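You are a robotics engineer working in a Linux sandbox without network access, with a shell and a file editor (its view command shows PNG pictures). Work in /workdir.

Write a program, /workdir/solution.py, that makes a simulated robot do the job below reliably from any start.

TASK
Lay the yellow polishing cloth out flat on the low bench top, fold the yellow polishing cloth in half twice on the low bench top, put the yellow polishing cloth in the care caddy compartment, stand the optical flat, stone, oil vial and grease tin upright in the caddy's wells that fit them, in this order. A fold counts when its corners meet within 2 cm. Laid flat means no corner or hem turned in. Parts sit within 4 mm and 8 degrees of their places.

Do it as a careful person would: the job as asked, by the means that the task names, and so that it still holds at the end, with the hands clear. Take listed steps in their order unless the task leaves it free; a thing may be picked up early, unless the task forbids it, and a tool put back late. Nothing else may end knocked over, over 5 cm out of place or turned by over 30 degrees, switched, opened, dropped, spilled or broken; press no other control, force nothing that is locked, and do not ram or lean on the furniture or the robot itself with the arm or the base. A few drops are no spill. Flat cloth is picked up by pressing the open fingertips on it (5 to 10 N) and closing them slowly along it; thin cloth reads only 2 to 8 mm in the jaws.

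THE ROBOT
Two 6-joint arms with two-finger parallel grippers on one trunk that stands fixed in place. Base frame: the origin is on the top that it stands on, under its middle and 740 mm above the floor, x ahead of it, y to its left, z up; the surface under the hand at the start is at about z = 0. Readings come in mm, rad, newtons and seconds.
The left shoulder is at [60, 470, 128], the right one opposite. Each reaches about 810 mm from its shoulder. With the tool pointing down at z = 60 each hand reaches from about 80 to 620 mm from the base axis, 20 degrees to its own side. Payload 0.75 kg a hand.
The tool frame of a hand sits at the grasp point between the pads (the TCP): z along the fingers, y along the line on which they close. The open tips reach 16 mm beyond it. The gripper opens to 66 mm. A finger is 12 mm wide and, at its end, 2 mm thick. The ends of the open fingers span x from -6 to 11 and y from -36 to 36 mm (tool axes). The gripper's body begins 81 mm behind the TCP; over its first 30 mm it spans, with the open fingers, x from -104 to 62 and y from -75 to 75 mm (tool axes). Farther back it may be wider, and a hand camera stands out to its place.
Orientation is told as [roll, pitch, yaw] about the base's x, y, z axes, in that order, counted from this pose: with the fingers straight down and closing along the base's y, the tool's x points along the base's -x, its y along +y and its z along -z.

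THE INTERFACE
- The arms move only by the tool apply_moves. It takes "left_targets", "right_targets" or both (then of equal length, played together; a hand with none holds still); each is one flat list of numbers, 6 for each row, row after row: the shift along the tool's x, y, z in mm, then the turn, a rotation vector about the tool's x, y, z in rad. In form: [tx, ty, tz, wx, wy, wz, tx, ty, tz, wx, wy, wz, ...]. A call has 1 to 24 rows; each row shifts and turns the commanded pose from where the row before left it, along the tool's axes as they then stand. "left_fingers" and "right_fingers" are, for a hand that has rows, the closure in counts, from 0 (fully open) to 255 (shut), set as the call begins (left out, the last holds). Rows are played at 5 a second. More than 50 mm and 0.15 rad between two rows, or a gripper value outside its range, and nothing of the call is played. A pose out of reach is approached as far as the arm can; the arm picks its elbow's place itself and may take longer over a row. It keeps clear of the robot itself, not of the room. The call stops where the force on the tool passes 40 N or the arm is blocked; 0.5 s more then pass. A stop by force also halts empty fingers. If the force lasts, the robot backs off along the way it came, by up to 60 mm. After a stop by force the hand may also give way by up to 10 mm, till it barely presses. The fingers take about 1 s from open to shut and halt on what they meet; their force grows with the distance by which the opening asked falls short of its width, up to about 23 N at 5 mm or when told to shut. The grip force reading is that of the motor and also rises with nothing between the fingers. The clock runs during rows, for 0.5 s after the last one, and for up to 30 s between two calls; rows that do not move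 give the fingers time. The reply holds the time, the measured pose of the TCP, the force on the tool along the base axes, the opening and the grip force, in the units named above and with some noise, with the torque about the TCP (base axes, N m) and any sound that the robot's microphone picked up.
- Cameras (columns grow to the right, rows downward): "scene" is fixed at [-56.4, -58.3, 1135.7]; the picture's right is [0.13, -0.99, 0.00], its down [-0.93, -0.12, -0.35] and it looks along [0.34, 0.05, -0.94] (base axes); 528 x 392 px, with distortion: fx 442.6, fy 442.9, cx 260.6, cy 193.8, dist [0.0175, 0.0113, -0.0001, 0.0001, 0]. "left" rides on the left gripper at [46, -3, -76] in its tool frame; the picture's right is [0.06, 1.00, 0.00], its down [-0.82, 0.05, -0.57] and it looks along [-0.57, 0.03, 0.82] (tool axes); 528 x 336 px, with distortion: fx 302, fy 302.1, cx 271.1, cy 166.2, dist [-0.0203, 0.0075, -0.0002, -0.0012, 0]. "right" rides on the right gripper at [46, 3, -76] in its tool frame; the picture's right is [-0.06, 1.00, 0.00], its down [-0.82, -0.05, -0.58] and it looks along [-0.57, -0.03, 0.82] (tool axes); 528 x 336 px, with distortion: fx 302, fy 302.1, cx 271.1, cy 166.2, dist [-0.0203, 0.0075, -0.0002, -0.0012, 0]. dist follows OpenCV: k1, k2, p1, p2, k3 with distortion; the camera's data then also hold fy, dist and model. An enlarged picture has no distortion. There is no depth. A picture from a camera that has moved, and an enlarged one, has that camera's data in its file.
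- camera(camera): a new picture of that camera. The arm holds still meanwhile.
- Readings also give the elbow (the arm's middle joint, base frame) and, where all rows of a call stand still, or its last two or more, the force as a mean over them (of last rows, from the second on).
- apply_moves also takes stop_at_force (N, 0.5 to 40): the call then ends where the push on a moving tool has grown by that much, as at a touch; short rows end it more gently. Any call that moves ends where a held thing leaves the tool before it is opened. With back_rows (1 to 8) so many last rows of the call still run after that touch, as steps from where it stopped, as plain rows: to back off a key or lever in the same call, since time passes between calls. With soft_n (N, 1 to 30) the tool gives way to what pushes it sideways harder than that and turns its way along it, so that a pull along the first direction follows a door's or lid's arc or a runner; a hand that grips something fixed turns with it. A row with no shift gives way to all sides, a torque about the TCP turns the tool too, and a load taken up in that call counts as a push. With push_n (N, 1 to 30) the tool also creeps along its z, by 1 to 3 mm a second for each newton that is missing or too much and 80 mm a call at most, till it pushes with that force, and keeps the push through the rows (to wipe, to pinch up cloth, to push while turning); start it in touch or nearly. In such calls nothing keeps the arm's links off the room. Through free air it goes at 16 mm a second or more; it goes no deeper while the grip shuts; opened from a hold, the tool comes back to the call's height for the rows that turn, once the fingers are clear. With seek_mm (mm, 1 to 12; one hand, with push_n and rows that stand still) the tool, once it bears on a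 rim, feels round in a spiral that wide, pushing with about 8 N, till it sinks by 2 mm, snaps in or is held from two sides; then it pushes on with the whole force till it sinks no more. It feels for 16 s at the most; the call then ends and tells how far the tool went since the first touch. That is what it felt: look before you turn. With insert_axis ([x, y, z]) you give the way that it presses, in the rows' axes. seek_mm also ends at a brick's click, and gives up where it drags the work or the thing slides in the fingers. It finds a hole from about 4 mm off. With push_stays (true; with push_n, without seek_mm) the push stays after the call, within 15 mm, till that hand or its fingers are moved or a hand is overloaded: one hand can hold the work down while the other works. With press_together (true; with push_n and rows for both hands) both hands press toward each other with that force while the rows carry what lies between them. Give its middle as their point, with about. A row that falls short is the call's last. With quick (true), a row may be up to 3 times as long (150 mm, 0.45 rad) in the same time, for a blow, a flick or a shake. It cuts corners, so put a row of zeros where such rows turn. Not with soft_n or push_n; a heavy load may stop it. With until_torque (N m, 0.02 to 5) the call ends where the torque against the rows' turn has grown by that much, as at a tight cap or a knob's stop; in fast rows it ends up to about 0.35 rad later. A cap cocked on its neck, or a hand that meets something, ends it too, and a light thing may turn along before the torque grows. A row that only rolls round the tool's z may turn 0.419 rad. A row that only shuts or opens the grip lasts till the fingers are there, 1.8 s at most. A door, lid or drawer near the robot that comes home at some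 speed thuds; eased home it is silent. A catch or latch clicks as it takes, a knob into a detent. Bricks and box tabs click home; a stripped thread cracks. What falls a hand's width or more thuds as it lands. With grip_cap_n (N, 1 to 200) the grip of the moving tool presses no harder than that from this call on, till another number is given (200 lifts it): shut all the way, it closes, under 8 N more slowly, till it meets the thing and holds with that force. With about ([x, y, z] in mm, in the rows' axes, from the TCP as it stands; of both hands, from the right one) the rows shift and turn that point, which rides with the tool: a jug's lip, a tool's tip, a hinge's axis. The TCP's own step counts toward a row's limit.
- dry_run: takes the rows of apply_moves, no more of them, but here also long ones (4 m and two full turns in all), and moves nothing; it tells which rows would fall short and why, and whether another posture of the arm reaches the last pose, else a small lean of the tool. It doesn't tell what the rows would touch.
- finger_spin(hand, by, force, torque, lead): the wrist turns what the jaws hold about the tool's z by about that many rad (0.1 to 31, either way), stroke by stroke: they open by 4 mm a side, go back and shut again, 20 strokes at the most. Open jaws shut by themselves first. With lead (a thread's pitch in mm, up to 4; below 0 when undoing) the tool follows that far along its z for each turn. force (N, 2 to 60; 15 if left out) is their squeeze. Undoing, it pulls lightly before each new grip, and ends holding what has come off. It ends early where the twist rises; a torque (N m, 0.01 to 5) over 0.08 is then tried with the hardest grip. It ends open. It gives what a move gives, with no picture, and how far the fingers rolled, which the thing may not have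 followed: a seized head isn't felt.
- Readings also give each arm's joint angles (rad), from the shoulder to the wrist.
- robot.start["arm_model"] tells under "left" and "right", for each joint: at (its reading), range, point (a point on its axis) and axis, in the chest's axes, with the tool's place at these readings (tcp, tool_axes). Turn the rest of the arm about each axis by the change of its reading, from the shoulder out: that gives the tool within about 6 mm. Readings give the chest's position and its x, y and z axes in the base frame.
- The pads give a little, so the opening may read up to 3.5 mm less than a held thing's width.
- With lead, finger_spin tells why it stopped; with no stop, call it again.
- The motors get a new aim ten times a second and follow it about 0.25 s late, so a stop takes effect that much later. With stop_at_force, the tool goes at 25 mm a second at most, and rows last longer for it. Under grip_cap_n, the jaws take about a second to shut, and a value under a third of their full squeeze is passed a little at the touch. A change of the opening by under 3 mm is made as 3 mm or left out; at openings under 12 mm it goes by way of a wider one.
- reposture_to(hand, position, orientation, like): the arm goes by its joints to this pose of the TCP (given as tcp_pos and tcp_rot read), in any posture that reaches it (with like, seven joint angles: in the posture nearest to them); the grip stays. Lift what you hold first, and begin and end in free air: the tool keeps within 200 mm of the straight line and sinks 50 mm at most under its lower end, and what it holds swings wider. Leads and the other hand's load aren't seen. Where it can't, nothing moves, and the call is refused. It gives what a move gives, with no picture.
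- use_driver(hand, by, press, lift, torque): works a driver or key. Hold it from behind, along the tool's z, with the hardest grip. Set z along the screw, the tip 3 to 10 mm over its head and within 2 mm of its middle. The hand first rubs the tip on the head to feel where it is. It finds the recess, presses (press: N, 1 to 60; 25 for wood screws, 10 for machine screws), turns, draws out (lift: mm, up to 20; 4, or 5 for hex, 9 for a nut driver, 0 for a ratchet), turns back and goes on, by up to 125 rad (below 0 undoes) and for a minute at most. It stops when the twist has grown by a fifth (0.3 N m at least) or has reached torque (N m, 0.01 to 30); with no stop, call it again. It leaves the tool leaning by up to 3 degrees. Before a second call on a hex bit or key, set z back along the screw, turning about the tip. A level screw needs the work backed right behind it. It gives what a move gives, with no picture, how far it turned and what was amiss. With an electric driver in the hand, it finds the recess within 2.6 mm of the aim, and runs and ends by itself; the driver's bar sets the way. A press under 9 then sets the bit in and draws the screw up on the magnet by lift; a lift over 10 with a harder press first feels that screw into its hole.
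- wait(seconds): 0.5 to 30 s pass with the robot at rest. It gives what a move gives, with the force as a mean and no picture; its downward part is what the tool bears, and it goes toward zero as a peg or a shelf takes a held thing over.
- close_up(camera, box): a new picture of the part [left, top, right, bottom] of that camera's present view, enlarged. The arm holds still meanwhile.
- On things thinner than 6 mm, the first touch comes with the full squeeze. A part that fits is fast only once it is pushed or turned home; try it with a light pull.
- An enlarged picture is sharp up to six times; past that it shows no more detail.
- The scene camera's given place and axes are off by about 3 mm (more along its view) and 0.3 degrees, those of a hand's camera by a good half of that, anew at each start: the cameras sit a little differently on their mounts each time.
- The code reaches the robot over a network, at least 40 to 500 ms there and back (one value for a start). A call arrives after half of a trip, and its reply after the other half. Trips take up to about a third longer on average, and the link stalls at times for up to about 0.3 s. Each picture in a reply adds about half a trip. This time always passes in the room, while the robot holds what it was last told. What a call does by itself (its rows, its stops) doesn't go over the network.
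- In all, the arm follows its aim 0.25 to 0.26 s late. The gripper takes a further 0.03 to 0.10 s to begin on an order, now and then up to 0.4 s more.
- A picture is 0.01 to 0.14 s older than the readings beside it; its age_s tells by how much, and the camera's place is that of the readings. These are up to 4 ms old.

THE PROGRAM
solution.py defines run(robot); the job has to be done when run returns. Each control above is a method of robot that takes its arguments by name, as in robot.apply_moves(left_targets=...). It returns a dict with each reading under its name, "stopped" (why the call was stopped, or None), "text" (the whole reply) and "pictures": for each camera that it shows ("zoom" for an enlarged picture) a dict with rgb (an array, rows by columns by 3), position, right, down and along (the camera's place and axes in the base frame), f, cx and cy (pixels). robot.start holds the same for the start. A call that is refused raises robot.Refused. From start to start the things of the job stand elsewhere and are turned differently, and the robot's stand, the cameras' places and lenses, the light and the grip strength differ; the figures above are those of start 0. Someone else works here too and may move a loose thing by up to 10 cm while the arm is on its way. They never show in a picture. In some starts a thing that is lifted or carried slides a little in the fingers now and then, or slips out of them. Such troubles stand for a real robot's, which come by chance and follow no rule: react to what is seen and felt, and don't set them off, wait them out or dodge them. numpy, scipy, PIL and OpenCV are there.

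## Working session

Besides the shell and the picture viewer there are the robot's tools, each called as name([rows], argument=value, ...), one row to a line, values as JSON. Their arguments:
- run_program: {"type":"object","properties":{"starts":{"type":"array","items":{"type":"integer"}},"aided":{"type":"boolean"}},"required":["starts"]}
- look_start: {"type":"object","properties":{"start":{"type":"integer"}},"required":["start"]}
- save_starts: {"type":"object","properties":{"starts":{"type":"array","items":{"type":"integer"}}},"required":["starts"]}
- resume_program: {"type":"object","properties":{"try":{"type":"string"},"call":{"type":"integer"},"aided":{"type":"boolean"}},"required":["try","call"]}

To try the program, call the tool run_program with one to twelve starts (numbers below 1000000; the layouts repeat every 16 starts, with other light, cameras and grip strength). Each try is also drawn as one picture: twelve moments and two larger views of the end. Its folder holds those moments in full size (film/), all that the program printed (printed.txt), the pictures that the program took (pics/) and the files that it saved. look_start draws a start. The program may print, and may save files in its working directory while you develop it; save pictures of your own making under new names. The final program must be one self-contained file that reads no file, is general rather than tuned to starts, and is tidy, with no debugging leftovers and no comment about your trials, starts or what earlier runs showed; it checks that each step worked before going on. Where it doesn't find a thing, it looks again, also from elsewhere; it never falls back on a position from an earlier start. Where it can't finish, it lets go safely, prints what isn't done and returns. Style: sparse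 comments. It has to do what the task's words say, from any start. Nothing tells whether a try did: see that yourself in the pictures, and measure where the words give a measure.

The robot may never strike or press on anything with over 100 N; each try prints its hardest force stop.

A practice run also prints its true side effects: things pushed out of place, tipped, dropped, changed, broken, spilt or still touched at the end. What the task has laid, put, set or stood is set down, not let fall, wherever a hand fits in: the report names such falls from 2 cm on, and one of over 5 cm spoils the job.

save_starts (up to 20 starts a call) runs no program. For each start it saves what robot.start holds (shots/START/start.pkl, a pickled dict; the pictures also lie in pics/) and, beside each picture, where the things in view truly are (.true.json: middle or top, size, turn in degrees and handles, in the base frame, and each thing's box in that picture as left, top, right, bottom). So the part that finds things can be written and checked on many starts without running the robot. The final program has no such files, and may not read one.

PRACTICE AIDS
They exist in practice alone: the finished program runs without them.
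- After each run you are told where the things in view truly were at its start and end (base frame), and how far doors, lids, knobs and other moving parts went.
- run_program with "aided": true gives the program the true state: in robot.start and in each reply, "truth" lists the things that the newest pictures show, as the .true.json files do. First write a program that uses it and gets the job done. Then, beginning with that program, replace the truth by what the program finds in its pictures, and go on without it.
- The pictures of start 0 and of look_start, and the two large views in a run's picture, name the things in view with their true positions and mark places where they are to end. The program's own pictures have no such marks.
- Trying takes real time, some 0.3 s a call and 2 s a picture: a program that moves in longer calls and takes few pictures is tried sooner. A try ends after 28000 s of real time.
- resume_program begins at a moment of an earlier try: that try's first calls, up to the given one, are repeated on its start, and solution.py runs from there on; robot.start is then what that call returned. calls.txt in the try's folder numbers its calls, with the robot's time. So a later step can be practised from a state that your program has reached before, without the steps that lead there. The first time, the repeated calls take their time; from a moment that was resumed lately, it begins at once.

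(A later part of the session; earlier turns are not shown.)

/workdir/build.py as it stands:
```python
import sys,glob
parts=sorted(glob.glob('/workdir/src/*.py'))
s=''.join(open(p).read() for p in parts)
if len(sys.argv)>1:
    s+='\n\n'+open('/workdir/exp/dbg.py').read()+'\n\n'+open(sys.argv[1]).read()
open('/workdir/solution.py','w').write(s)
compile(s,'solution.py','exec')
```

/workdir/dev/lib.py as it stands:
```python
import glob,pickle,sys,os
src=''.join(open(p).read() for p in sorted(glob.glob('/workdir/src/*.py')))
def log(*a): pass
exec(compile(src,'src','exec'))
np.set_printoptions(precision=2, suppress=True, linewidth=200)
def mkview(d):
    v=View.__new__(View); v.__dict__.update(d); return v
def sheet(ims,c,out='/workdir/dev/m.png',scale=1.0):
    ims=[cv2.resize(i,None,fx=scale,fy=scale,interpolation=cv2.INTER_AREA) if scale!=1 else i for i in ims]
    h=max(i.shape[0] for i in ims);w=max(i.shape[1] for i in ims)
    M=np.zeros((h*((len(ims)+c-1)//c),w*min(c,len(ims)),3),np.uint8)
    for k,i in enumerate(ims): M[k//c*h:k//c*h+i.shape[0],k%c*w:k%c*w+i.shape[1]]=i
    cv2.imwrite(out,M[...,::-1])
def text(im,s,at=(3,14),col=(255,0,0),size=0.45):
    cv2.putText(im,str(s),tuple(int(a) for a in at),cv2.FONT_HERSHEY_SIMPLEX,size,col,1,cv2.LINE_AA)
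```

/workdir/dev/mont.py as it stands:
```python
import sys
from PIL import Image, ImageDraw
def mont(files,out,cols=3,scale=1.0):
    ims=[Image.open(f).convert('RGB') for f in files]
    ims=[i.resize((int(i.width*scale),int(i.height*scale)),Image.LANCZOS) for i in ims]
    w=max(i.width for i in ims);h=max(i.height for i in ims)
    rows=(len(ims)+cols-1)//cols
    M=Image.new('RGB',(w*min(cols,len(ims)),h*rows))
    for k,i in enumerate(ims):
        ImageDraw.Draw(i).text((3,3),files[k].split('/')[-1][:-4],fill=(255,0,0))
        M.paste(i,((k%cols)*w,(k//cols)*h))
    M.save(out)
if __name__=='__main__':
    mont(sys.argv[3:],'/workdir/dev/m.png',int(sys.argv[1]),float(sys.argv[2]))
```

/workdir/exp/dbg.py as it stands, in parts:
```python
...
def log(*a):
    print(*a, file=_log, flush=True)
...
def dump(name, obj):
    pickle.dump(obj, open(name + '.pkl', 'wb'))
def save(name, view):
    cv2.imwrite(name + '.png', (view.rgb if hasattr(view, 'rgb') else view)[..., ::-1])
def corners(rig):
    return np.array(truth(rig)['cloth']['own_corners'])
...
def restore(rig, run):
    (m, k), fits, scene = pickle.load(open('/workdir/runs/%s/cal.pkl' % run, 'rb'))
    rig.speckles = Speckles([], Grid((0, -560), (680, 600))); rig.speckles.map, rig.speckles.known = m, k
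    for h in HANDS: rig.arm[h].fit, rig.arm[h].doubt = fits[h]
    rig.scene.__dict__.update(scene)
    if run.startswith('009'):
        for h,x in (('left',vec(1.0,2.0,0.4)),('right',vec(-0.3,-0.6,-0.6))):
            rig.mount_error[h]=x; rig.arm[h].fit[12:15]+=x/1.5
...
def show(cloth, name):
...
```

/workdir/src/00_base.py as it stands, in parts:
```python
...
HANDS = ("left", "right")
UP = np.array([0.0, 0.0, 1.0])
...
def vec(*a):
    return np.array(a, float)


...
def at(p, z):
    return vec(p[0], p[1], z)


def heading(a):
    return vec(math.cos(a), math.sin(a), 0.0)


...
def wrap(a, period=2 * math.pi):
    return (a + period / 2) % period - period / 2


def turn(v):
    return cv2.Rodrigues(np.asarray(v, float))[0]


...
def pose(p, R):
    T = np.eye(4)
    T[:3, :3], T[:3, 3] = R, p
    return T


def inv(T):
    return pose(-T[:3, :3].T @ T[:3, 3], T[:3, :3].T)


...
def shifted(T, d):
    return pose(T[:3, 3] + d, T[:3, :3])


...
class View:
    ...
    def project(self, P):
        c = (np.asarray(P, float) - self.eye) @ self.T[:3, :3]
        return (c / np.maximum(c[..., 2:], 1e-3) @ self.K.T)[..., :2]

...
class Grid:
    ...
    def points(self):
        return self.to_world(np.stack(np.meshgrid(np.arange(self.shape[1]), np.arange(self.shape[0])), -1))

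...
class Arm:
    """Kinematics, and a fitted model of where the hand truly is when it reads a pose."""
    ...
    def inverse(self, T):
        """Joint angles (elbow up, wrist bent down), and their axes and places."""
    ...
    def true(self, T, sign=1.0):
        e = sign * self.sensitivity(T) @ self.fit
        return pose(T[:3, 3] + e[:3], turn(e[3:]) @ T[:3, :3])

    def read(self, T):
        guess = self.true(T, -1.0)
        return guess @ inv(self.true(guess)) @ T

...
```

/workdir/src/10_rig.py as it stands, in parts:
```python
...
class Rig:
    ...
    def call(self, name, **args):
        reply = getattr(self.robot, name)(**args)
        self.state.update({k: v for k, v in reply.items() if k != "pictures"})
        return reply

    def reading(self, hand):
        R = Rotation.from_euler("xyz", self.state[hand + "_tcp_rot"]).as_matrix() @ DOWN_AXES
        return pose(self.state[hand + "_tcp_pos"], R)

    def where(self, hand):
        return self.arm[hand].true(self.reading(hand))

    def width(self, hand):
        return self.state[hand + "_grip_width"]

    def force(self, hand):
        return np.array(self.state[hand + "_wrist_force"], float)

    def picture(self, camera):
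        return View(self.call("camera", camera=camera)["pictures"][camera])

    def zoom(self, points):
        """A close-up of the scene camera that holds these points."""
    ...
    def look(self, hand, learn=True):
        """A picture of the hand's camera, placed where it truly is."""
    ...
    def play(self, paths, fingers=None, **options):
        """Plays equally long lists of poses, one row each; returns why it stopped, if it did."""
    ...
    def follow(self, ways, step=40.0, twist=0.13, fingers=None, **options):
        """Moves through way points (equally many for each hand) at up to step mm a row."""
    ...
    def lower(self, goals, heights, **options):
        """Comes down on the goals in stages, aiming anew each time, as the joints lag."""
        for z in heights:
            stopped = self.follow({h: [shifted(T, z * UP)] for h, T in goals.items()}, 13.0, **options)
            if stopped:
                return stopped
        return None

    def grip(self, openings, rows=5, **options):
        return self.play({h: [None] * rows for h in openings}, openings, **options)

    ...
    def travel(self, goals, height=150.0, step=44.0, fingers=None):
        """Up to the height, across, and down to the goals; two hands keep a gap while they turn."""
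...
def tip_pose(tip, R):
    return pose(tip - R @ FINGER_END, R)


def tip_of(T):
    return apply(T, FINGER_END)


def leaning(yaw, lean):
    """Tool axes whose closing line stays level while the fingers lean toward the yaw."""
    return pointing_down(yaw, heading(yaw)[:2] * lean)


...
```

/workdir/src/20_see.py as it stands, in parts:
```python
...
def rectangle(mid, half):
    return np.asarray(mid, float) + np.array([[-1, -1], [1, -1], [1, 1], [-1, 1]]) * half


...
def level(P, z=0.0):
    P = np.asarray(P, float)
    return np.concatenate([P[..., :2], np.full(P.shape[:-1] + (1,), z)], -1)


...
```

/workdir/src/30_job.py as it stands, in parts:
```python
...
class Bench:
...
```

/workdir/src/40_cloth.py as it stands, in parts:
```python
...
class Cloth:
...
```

View /workdir/dev/m.png

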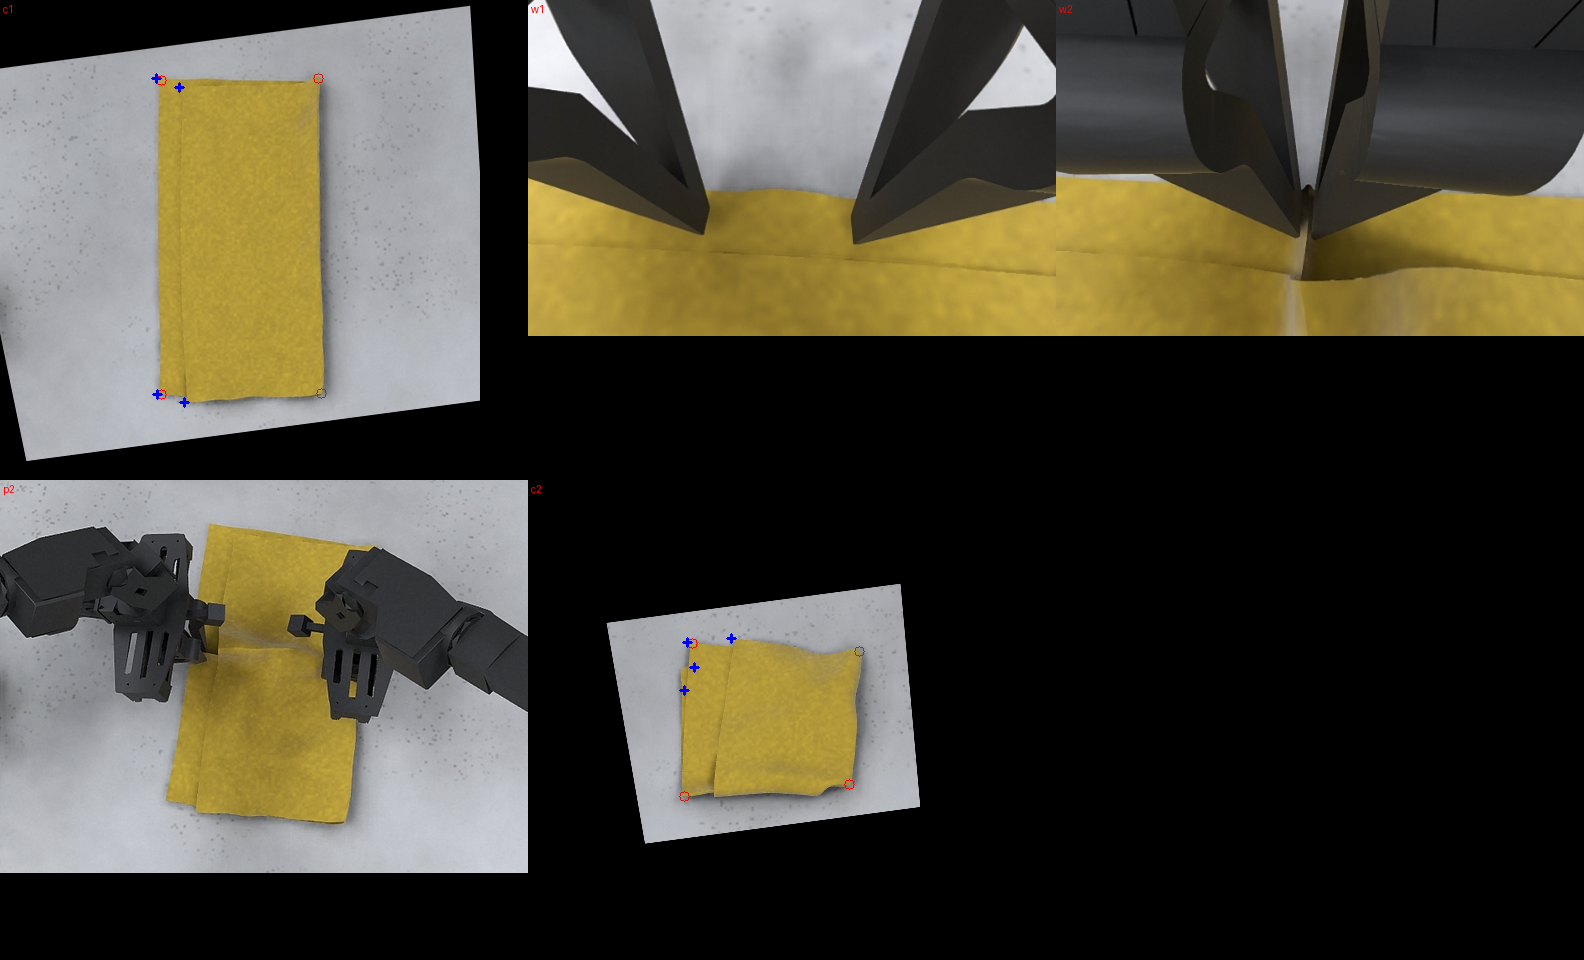

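```bash
cd /workdir
cat > exp/e25.py <<'EOF'
def rect(cloth,name):
    sh=cloth.look(); show(cloth,name)
    r=cv2.minAreaRect(sh.points.astype(np.float32)); log('rect',np.r_[r[0],r[1],r[2]]); return r
def peek(rig,h,p,name,size=264):
    v=rig.picture(h); v.T=rig.arm[h].true(rig.reading(h))@inv(rig.reading(h))@v.T; u=v.project(p); hh=size*336//528
    b=[int(np.clip(u[0]-size/2,0,528-size)),int(np.clip(u[1]-hh/2,0,336-hh))]
    save(name,rig.call('close_up',camera=h,box=b+[b[0]+size,b[1]+hh])['pictures']['zoom']['rgb'][::-1,::-1].copy())
def run(robot):
    rig=Rig(robot); restore(rig,'009_start0')
    bench=Bench(rig); cloth=Cloth(bench,170)
    V=eval(open('/workdir/exp/var.txt').read())
    try:
        (cx,cy),(w,h),ang=rect(cloth,'c1'); P=cloth.outline.points
        along=wrap(math.radians(ang+(90 if w>h else 0))-math.pi/2,math.pi)+math.pi/2; u=heading(along); v=heading(along-math.pi/2); mid=vec(cx,cy,0)+V['b2']*v
        Q=(level(P)-mid)@np.c_[v,u]; Q=Q[abs(Q[:,0])<25]; hi,lo=np.median(Q[Q[:,1]>0,1]),np.median(Q[Q[:,1]<0,1])
        ends={'left':mid+u*hi,'right':mid+u*lo}
        goals={'left':tip_pose(mid+u*(hi-V['hem']),leaning(along,0)),'right':tip_pose(mid+u*(lo+V['fold']),leaning(along+math.pi,0))}
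        rig.travel({h: shifted(T, 45 * UP) for h, T in goals.items()}, 100, fingers={h: 66 for h in goals})
        rig.lower(goals,(20,8)); rig.play({h:[None]*6 for h in HANDS},push_n=V['push'])
        rig.grip({h:V['to'] for h in HANDS},4,push_n=V['push'])
        rig.picture('scene'); log('  gathered',corners(rig).tolist(),[rig.width(h) for h in HANDS])
        rig.follow({h:[shifted(T,26*UP)] for h,T in goals.items()},13)
        log([tip_of(rig.where(h)) for h in HANDS])
        rig.follow({h:[shifted(T,70*UP)] for h,T in goals.items()},13,fingers={h:V['to']+10 for h in HANDS})
        rig.picture('scene'); log('  left',corners(rig).tolist())
        rig.travel({h:pose(ends[h]+s*u*60+36*UP,leaning(along+(s>0)*math.pi,0.6)) for h,s in zip(HANDS,(1,-1))},90,fingers={h:66 for h in HANDS})
        for h in HANDS: peek(rig,h,ends[h]+10*UP,'w'+h)
        rect(cloth,'c2'); save('r2',cloth.view)
    except Failed as e: log('FAILED',e)
EOF
echo "dict(b2=0,hem=16,fold=8,to=30,push=8)" > exp/var.txt; python3 build.py exp/e25.py; sed -i 's/leaning(along+(s>0)\*math.pi,0.6)/leaning(along-(s>0)*math.pi,0.6)/' exp/e25.py; python3 build.py exp/e25.py
```

```text
(no output)
```

resume_program(try="015_start0", call=207, aided=true)

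```text
start 0: the program ran to its end; ended at 508 s after 25 calls; force stops 0; side effects: none; picture: runs/032_start0/film.png
truly, at the start (base frame, mm): yellow polishing cloth middle [420.0, 336.0, 20.0], its own corners [[476.0, 338.0, 1.0], [420.0, 444.0, 16.0], [404.0, 343.0, 84.0], [357.0, 239.0, 1.0]], 24% lying open; low bench top top [230.0, -200.0, 0.0], turned 90.0 degrees; care caddy compartment top [417.0, -125.0, 5.0], turned 161.0 degrees; wooden care caddy middle [405.0, -158.0, 11.0], turned 161.0 degrees; round optical flat middle [302.0, 496.0, 34.0], turned -50.0 degrees; red deburring stone middle [232.0, 338.0, 35.0], turned 44.0 degrees; small oil vial middle [245.0, 252.0, 54.0], turned 174.0 degrees; small grease tin middle [267.0, 402.0, 36.0], turned 88.0 degrees; grey care kit board middle [266.0, 375.0, 9.0], turned 88.0 degrees
truly, at the end (base frame, mm): yellow polishing cloth middle [334.0, -8.0, 4.0], its own corners [[478.0, 66.0, 3.0], [195.0, 59.0, 1.0], [190.0, 61.0, 2.0], [467.0, 70.0, 2.0]], 46% lying open; low bench top top [230.0, -200.0, 0.0], turned 90.0 degrees; care caddy compartment top [417.0, -425.0, 5.0], turned 161.0 degrees; wooden care caddy middle [405.0, -458.0, 11.0], turned 161.0 degrees; round optical flat middle [302.0, 496.0, 34.0], turned -50.0 degrees; red deburring stone middle [232.0, 338.0, 35.0], turned 44.0 degrees; small oil vial middle [245.0, 252.0, 54.0], turned 174.0 degrees; small grease tin middle [267.0, 402.0, 36.0], turned 88.0 degrees; grey care kit board middle [266.0, 375.0, 9.0], turned 88.0 degrees
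```

```bash
cd /workdir && R=runs/032_start0; cat $R/log.txt; rm dev/m.png; python3 dev/mont.py 3 1.0 $R/wleft.png $R/wright.png $R/r2.png
```

```text
c1 [[501, 59, 3], [182, 54, 1], [177, 57, 2], [489, 63, 2]] sides [319.    5.9 312.1  12.7] 0.52 top 15.0
c1 area 48821 t 471.1 call 3
rect [338.6 -18.9 323.4 157.6   0.4]
  gathered [[482.0, 59.0, 3.0], [203.0, 60.0, 1.0], [198.0, 62.0, 2.0], [470.0, 63.0, 2.0]] [29.6, 29.2]
[array([332. ,  50.4,   4.1]), array([334.5, -93.9,   5.6])]
  left [[478.0, 66.0, 3.0], [195.0, 59.0, 1.0], [190.0, 61.0, 2.0], [467.0, 70.0, 2.0]]
c2 [[478, 66, 3], [195, 59, 1], [190, 61, 2], [467, 70, 2]] sides [283.1   5.5 277.1  11.7] 0.46 top 30.0
c2 area 43760 t 507.8 call 25
rect [334.7 -12.5 288.3 160.5   1.2]
```

View /workdir/dev/m.png

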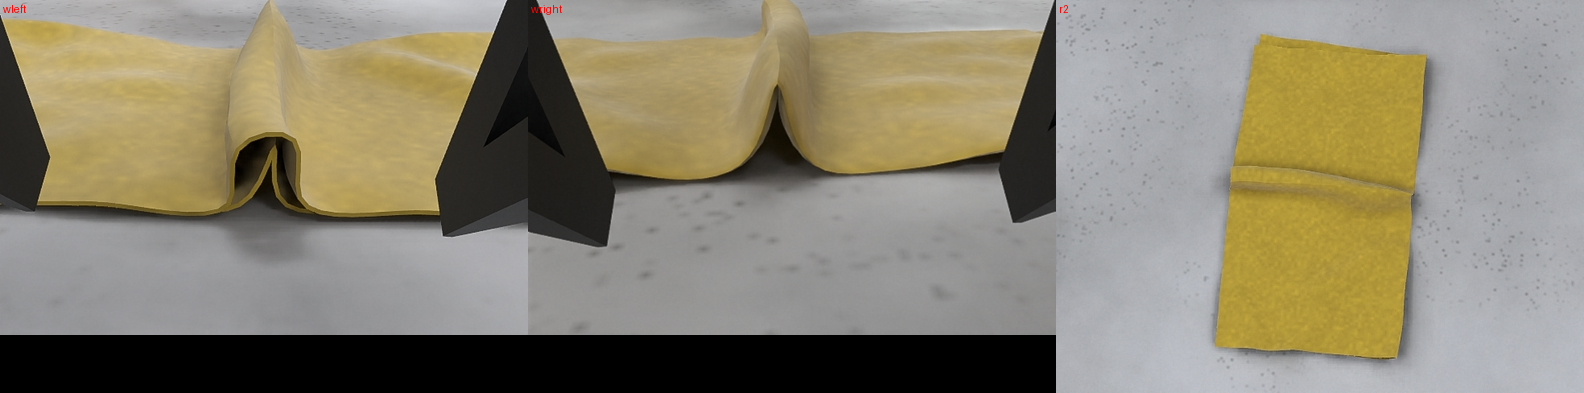

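```bash
cd /workdir
cat > exp/e26.py <<'EOF'
def rect(cloth,name):
    sh=cloth.look(); show(cloth,name)
    r=cv2.minAreaRect(sh.points.astype(np.float32)); log('rect',np.r_[r[0],r[1],r[2]]); return r
def st(rig,name):
    rig.picture('scene'); log('  ',name,corners(rig).astype(int).tolist(),[rig.width(h) for h in HANDS],[tip_of(rig.where(h)) for h in HANDS])
def run(robot):
    rig=Rig(robot); restore(rig,'009_start0')
    bench=Bench(rig); cloth=Cloth(bench,170)
    V=eval(open('/workdir/exp/var.txt').read())
    try:
        (cx,cy),(w,h),ang=rect(cloth,'c1'); P=cloth.outline.points
        along=wrap(math.radians(ang+(90 if w>h else 0))-math.pi/2,math.pi)+math.pi/2; u=heading(along); v=heading(along-math.pi/2); mid=vec(cx,cy,0)+V['b2']*v
        Q=(level(P)-mid)@np.c_[v,u]; Q=Q[abs(Q[:,0])<25]; hi,lo=np.median(Q[Q[:,1]>0,1]),np.median(Q[Q[:,1]<0,1])
        goals={'left':tip_pose(mid+u*(hi-V['hem']),leaning(along,0)),'right':tip_pose(mid+u*(lo+V['fold']),leaning(along+math.pi,0))}
        rig.travel({h: shifted(T, 45 * UP) for h, T in goals.items()}, 100, fingers={h: 66 for h in goals})
        rig.lower(goals,(20,8))
        for k,(a,b) in enumerate(V['gathers']):
            if k:
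                rig.follow({h:[shifted(T,22*UP)] for h,T in goals.items()},13)
                rig.follow({h:[shifted(T,11*UP)] for h,T in goals.items()},13)
                rig.grip({h:a for h in HANDS},3); st(rig,'open')
            rig.play({h:[None]*6 for h in HANDS},push_n=V['push'])
            rig.grip({h:b for h in HANDS},5,push_n=V['push']); st(rig,'gathered')
        save('w2',rig.picture('left').rgb[::-1,::-1]); save('p2',rig.zoom(level(mid[:2]+rectangle((0,0),170))))
        tips={h:tip_of(T) for h,T in goals.items()}
        def go(places,step=15): rig.follow({h:[tip_pose(tips[h]+s*v+z*UP,turn(-u*k)@T[:3,:3]) for s,z,k in places] for h,T in goals.items()},step)
        go([(0,60,0),(0,160,0),(60,160,0)]); st(rig,'hanging')
        K=V['lean']
        go([(60,120,0),(-40,40,K),(-80,V['z']+4,K)]); go([(-90,V['z'],K)]); st(rig,'laid'); save('p3',rig.zoom(level(mid[:2]+rectangle((0,0),170))))
        rig.grip({h:20 for h in HANDS},3)
        go([(-120,V['z']+12,K),(-150,50,K),(-150,100,K/2)],12)
        rect(cloth,'c2'); save('r2',cloth.view)
    except Failed as e: log('FAILED',e)
EOF
echo "dict(b2=0,hem=17,fold=8,gathers=[(66,30),(66,0)],push=8,lean=0.65,z=10)" > exp/var.txt; python3 build.py exp/e26.py
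```

```text
(no output)
```

resume_program(try="015_start0", call=207, aided=true)

```text
start 0: the program ran to its end; ended at 515 s after 32 calls; force stops 0; side effects: none; picture: runs/033_start0/film.png
truly, at the start (base frame, mm): yellow polishing cloth middle [420.0, 336.0, 20.0], its own corners [[476.0, 338.0, 1.0], [420.0, 444.0, 16.0], [404.0, 343.0, 84.0], [357.0, 239.0, 1.0]], 24% lying open; low bench top top [230.0, -200.0, 0.0], turned 90.0 degrees; care caddy compartment top [417.0, -125.0, 5.0], turned 161.0 degrees; wooden care caddy middle [405.0, -158.0, 11.0], turned 161.0 degrees; round optical flat middle [302.0, 496.0, 34.0], turned -50.0 degrees; red deburring stone middle [232.0, 338.0, 35.0], turned 44.0 degrees; small oil vial middle [245.0, 252.0, 54.0], turned 174.0 degrees; small grease tin middle [267.0, 402.0, 36.0], turned 88.0 degrees; grey care kit board middle [266.0, 375.0, 9.0], turned 88.0 degrees
truly, at the end (base frame, mm): yellow polishing cloth middle [356.0, -24.0, 22.0], its own corners [[444.0, -49.0, 3.0], [333.0, -18.0, 1.0], [382.0, 39.0, 8.0], [399.0, 52.0, 2.0]], 23% lying open; low bench top top [230.0, -200.0, 0.0], turned 90.0 degrees; care caddy compartment top [417.0, -425.0, 5.0], turned 161.0 degrees; wooden care caddy middle [405.0, -458.0, 11.0], turned 161.0 degrees; round optical flat middle [302.0, 496.0, 34.0], turned -50.0 degrees; red deburring stone middle [232.0, 338.0, 35.0], turned 44.0 degrees; small oil vial middle [245.0, 252.0, 54.0], turned 174.0 degrees; small grease tin middle [267.0, 402.0, 36.0], turned 88.0 degrees; grey care kit board middle [266.0, 375.0, 9.0], turned 88.0 degrees
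```

```bash
cd /workdir && R=runs/033_start0; cat $R/log.txt; rm dev/m.png; python3 dev/mont.py 4 0.8 $R/w2.png $R/p2.png $R/p3.png $R/r2.png
```

```text
c1 [[501, 59, 3], [182, 54, 1], [177, 57, 2], [489, 63, 2]] sides [319.    5.9 312.1  12.7] 0.52 top 15.0
c1 area 48821 t 471.1 call 3
rect [338.6 -18.9 323.4 157.6   0.4]
   gathered [[480, 60, 3], [200, 55, 1], [196, 58, 2], [468, 63, 2]] [29.6, 29.4] [array([337.1,  36.7,   0.3]), array([339.7, -86. ,   1.2])]
   open [[482, 70, 3], [191, 56, 1], [186, 58, 2], [470, 74, 2]] [66.0, 66.0] [array([337.8,  43.6,  10. ]), array([339.4, -88.6,  11. ])]
   gathered [[485, 62, 3], [200, 48, 1], [198, 49, 2], [471, 66, 2]] [10.2, 3.2] [array([344. ,  33.8,   0.7]), array([344. , -83.1,   1.6])]
   hanging [[435, -41, 2], [336, -12, 1], [386, 41, 10], [395, 51, 22]] [10.0, 3.2] [array([392. ,  39.8, 149.9]), array([394.1, -87.6, 150.6])]
SHORT left [248.4  44.2  26.7] [316.8  45.2  63.2] call 22 []
SHORT right [249.4 -92.1  26.7] [314.5 -90.7  64.7] call 22 []
SHORT left [238.4  44.1  22.7] [316.4  44.3  63.5] call 23 []
SHORT right [239.4 -92.2  22.7] [315. -91.  65.] call 23 []
   laid [[443, -48, 3], [333, -18, 1], [382, 39, 8], [402, 52, 1]] [10.2, 3.0] [array([324. ,  42. ,  49.4]), array([322.8, -88.6,  51. ])]
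SHORT left [183.   43.7 115.2] [318.9  48.   63.4] call 27 []
SHORT right [184.  -92.6 115.2] [317.6 -93.   65.1] call 27 []
c2 [[444, -49, 3], [333, -18, 1], [382, 39, 8], [399, 52, 2]] sides [115.3  75.5  22.2 110.6] 0.23 top 65.0
c2 area 20716 t 514.5 call 32
rect [364.1 -22.9 147.2 191.7   6.7]
```

View /workdir/dev/m.png

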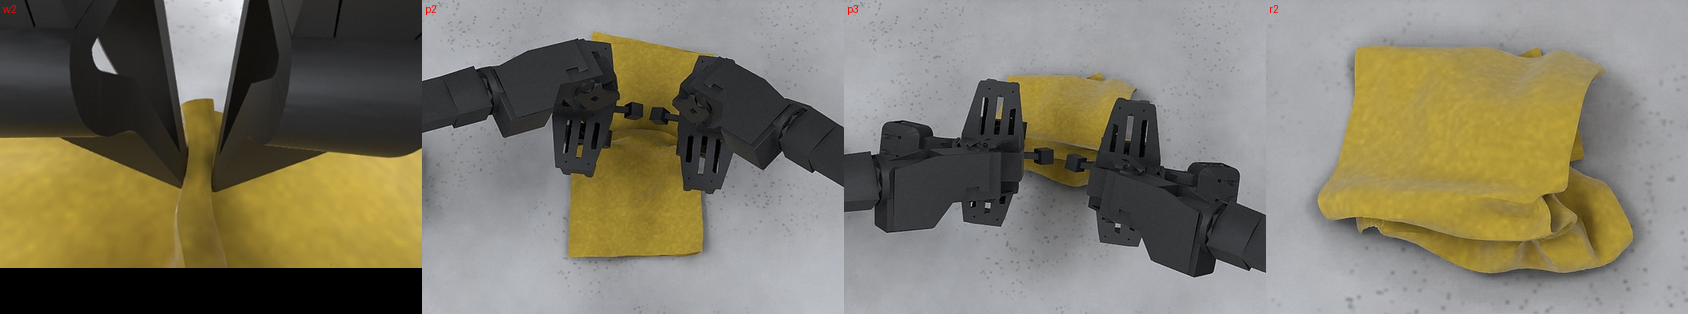

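```bash
cd /workdir && cat > exp/e27.py <<'EOF'
def run(robot):
    rig=Rig(robot); restore(rig,'009_start0'); out=[]
    for h,p,yaw in (('right',(340,-150),-math.pi/2),('right',(170,-230),0),('right',(520,-170),0),('left',(340,120),math.pi/2)):
        T=tip_pose(at(p,0),leaning(yaw,0))
        rig.travel({h:shifted(T,40*UP)},100,fingers={h:40}); rig.lower({h:T},(20,6))
        R0=rig.reading(h); C=R0.copy(); rec=[]
        for dz in [-4]*9+[4]*9:
            row=[*(C[:3,:3].T@(dz*UP)),0,0,0]; C=shifted(C,dz*UP)
            rig.call('apply_moves',**{h+'_targets':[float(x) for x in row]+[0.0]*12})
            rec.append((C.copy(),rig.reading(h),rig.state.get(h+'_mean force',rig.force(h)),rig.state[h+'_torque']))
            log(h,round(C[2,3]-R0[2,3]),tip_of(rig.where(h))-tip_of(T),np.array(rec[-1][2]),np.array(rec[-1][3])*10,1000*(rig.arm[h].inverse(C)[0]-rig.arm[h].inverse(rig.reading(h))[0]))
        out.append((h,rec)); rig.follow({h:[shifted(T,100*UP)]})
    dump('rec',out)
EOF
python3 build.py exp/e27.py
```

```text
(no output)
```

resume_program(try="015_start0", call=207)

```text
start 0: the program ran to its end; ended at 600 s after 93 calls; force stops 5, the hardest at 50 N; side effects: none; picture: runs/034_start0/film.png
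truly, at the start (base frame, mm): yellow polishing cloth middle [420.0, 336.0, 20.0], its own corners [[476.0, 338.0, 1.0], [420.0, 444.0, 16.0], [404.0, 343.0, 84.0], [357.0, 239.0, 1.0]], 24% lying open; low bench top top [230.0, -200.0, 0.0], turned 90.0 degrees; care caddy compartment top [417.0, -125.0, 5.0], turned 161.0 degrees; wooden care caddy middle [405.0, -158.0, 11.0], turned 161.0 degrees; round optical flat middle [302.0, 496.0, 34.0], turned -50.0 degrees; red deburring stone middle [232.0, 338.0, 35.0], turned 44.0 degrees; small oil vial middle [245.0, 252.0, 54.0], turned 174.0 degrees; small grease tin middle [267.0, 402.0, 36.0], turned 88.0 degrees; grey care kit board middle [266.0, 375.0, 9.0], turned 88.0 degrees
truly, at the end (base frame, mm): yellow polishing cloth middle [338.0, -14.0, 3.0], its own corners [[501.0, 59.0, 3.0], [182.0, 54.0, 1.0], [177.0, 57.0, 2.0], [489.0, 63.0, 2.0]], 52% lying open; low bench top top [230.0, -200.0, 0.0], turned 90.0 degrees; care caddy compartment top [417.0, -425.0, 5.0], turned 161.0 degrees; wooden care caddy middle [405.0, -458.0, 11.0], turned 161.0 degrees; red deburring stone middle [232.0, 338.0, 35.0], turned 44.0 degrees; small oil vial middle [245.0, 252.0, 54.0], turned 174.0 degrees; small grease tin middle [267.0, 402.0, 36.0], turned 88.0 degrees; grey care kit board middle [266.0, 375.0, 9.0], turned 88.0 degrees
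```

```bash
cd /workdir && awk 'NR<=18 || NR%2==1 && (NR-1)%18<10' runs/034_start0/log.txt; cat > dev/t_stiff.py <<'EOF'
from lib import *
out=pickle.load(open('/workdir/runs/034_start0/rec.pkl','rb')); st=pickle.load(open('/workdir/shots/0/start.pkl','rb'))
for h,rec in out:
    arm=Arm(st['arm_model'][h],np.array(st['chest position'])); D=[];TAU=[]
    for C,T,f,t in rec:
        q,ax,pt=arm.inverse(T); D.append((arm.inverse(C)[0]-q)*[arm.side,1,1,arm.side,1,arm.side])
        TAU.append(-(np.cross(ax,T[:3,3]-pt)@np.array(f)/1000+ax@np.array(t)))
    D=np.array(D);TAU=np.array(TAU)
    print(h,[np.polyfit(D[:,j],TAU[:,j],1).round(1).tolist() for j in range(6)])
EOF
cd dev; python3 t_stiff.py
```

```text
right -4 [-0.4  0.9  2. ] [0.4 0.8 2. ] [-1.7  0.4  0.2] [ 0.9  0.2  0.5 -0.9 -0.  -1.6]
right -8 [-0.3  1.4 -0.2] [-0.7 -0.6  9. ] [-1.  -0.7 -0.7] [ 1.   2.9  3.1 -2.7 -3.9 -4.4]
right -12 [ 0.1  1.4 -0.3] [-2.7 -2.5 17. ] [-1.9 -0.9 -0.7] [  0.9  10.8   5.   -1.3 -11.1  -7.9]
right -16 [ 0.1  1.4 -0.2] [-6.  -6.8 24.2] [-2.5  0.5 -0.6] [  1.5  19.    7.1  -3.  -19.8  -6.1]
right -20 [ 1.3  1.6 -0.1] [-5.3 -7.3 31.3] [-2.8  8.7  1.1] [  3.3  28.1   7.9  -3.2 -23.    6.2]
right -24 [ 0.7  1.7 -0.2] [ -7.6 -10.7  36.8] [1.3 1.2 0. ] [  1.3  35.4  10.9  -1.8 -34.6   9.8]
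right -28 [ 0.9  1.7 -0.1] [-1.8 -1.5  8.2] [-1.7  3.8  0.3] [  1.6  42.8  14.5  -2.  -45.6  11.6]
right -32 [ 1.1  1.8 -0.1] [-3.9 -4.4 17. ] [-2.4  5.9  0.8] [  2.   51.3  16.   -2.8 -53.3  18.8]
right -36 [ 1.5  1.9 -0.2] [-6.4 -8.1 23.1] [-2.8  7.8  1.3] [  1.9  58.8  18.7  -1.3 -62.   21.2]
right -32 [ 1.3  1.9 -0.2] [-6.  -6.8 18. ] [-0.9  4.7  1.3] [  1.5  51.4  15.5  -1.  -51.4  20.3]
right -28 [ 1.   1.9 -0.2] [-3.8 -4.7 10.2] [-0.1  1.9  1.1] [  1.   44.1  11.9  -0.8 -40.6  17.3]
right -24 [0.6 2.3 0.2] [-1.  -1.2  0.1] [ 0.3 -0.8  0.4] [  2.2  36.   11.1  -6.5 -33.7  18.1]
right -20 [-0.8  0.9 -0. ] [-1.2 -1.1 -2.2] [ 1.1 -1.4 -0.1] [  2.5  28.9   6.9  -7.4 -30.1  18.5]
right -16 [-1.6 -0.   0.5] [-0.9 -0.6 -2.9] [ 1.  -1.3  0. ] [  2.4  21.3   6.1  -6.7 -29.5  17.7]
right -12 [-1.9 -0.8  2.9] [ 0.3  0.5 -3.6] [ 0.5 -1.1  0.5] [  3.3  17.8   5.5  -6.7 -29.6  18.4]
right -8 [-2.  -1.   7.2] [ 0.3  0.6 -3.7] [ 1.  -1.6 -0.1] [  3.5  18.7   5.2  -6.6 -30.2  18.5]
right -4 [-1.2 -0.7 10.7] [ 0.4  0.6 -3.8] [ 1.  -1.2  0. ] [  4.4  15.5   8.6  -6.5 -30.4  19.3]
right 0 [-1.7 -1.2 15.3] [ 0.6  1.1 -3.6] [ 0.9 -1.4  0.5] [  3.8  18.9   5.5  -5.  -29.5  16. ]
right -4 [0.5 0.  1.6] [0.2 0.8 2.2] [-1.2  0.9 -0.3] [ 0.5  0.4 -1.  -0.1  0.5 -1.5]
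right -12 [ 0.7  0.7 -0.6] [-4.8 -6.5 29.4] [-7.9  3.5 -0.6] [ -0.1  17.7   4.3  -0.9 -17.6   0.2]
right -20 [ 0.6  0.6 -0.6] [-2.8 -5.6 16.7] [-5.5  2.5 -0.5] [ -2.   40.4  13.1   1.  -50.1  -5. ]
right -28 [ 0.4  0.4 -0.7] [-5.1 -9.4 35.8] [ 0.2  0.  -0.1] [ -2.3  64.9  19.3  -0.6 -80.7  -2.2]
right -36 [ 0.9  2.3 -0.5] [-5.  -8.9 35.3] [-10.9   4.2  -0.5] [  -3.1   89.8   26.5   -3.5 -104.3   -0.9]
right -4 [-1.5  0.4  0.7] [1.2 0.6 2.6] [0.1 1.7 0.1] [ -1.3   5.9 -11.4   1.4   5.7  -0.8]
right -12 [-1.3  1.1  0.5] [-4.1 -3.3 14.6] [3.5 1.6 1.9] [-2.3 16.  -3.8  1.7 -7.8  9.7]
right -20 [-1.1  1.4  0.5] [-7.1 -5.  22. ] [0.3 5.2 1.2] [ -3.1  27.7   1.1   3.1 -20.2  18.1]
right -28 [-0.3  2.9  0.6] [-9.8 -5.4 31. ] [-7.4  6.4 -1.3] [ -5.5  38.7   7.6   5.9 -29.8 -14.6]
right -36 [0.1 3.1 0.6] [-11.5  -6.   35.8] [0.6 0.8 0. ] [ -6.1  49.6  14.2   7.3 -44.9 -17.8]
left -4 [1.4 0.1 1.7] [ 0.1 -0.6  2.1] [ 1.4  0.9 -0.3] [ 3.4 -3.9  4.2 -2.8 -2.5  6.8]
left -12 [ 1.7 -0.2 -1.8] [-0.9  0.9 14.5] [ 2.5  0.8 -0.5] [  3.9   4.1   8.1  -3.  -12.1   7. ]
left -20 [ 2.7 -0.4 -2. ] [-3.6  5.8 25.5] [ 3.4  7.4 -1.7] [  6.9  20.8   9.6  -5.7 -21.4  19.9]
left -28 [ 2.5 -0.6 -1.8] [-8.1 11.6 38.9] [ 0.2  0.3 -0.6] [  7.8  36.   15.5  -9.2 -41.9  28.9]
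left -36 [ 3.2 -1.1 -1.8] [-4.2  5.9 14.7] [ 0.6  4.  -1.2] [  8.   51.9  19.5  -7.4 -56.   39.2]
right [[-31.2, 0.1], [101.2, 0.8], [40.3, 0.5], [3.2, 0.0], [31.4, 0.0], [4.2, -0.0]]
right [[-61.7, -0.2], [17.9, 1.8], [8.6, 0.6], [-18.3, -0.0], [3.9, -0.9], [-1.7, -0.0]]
right [[2.5, -0.1], [252.7, -2.2], [-133.1, 3.2], [21.0, -0.1], [-14.9, -1.5], [5.1, 0.1]]
left [[41.6, 0.3], [82.1, 1.4], [45.2, 0.4], [3.1, 0.0], [13.6, -0.3], [1.0, -0.0]]
```

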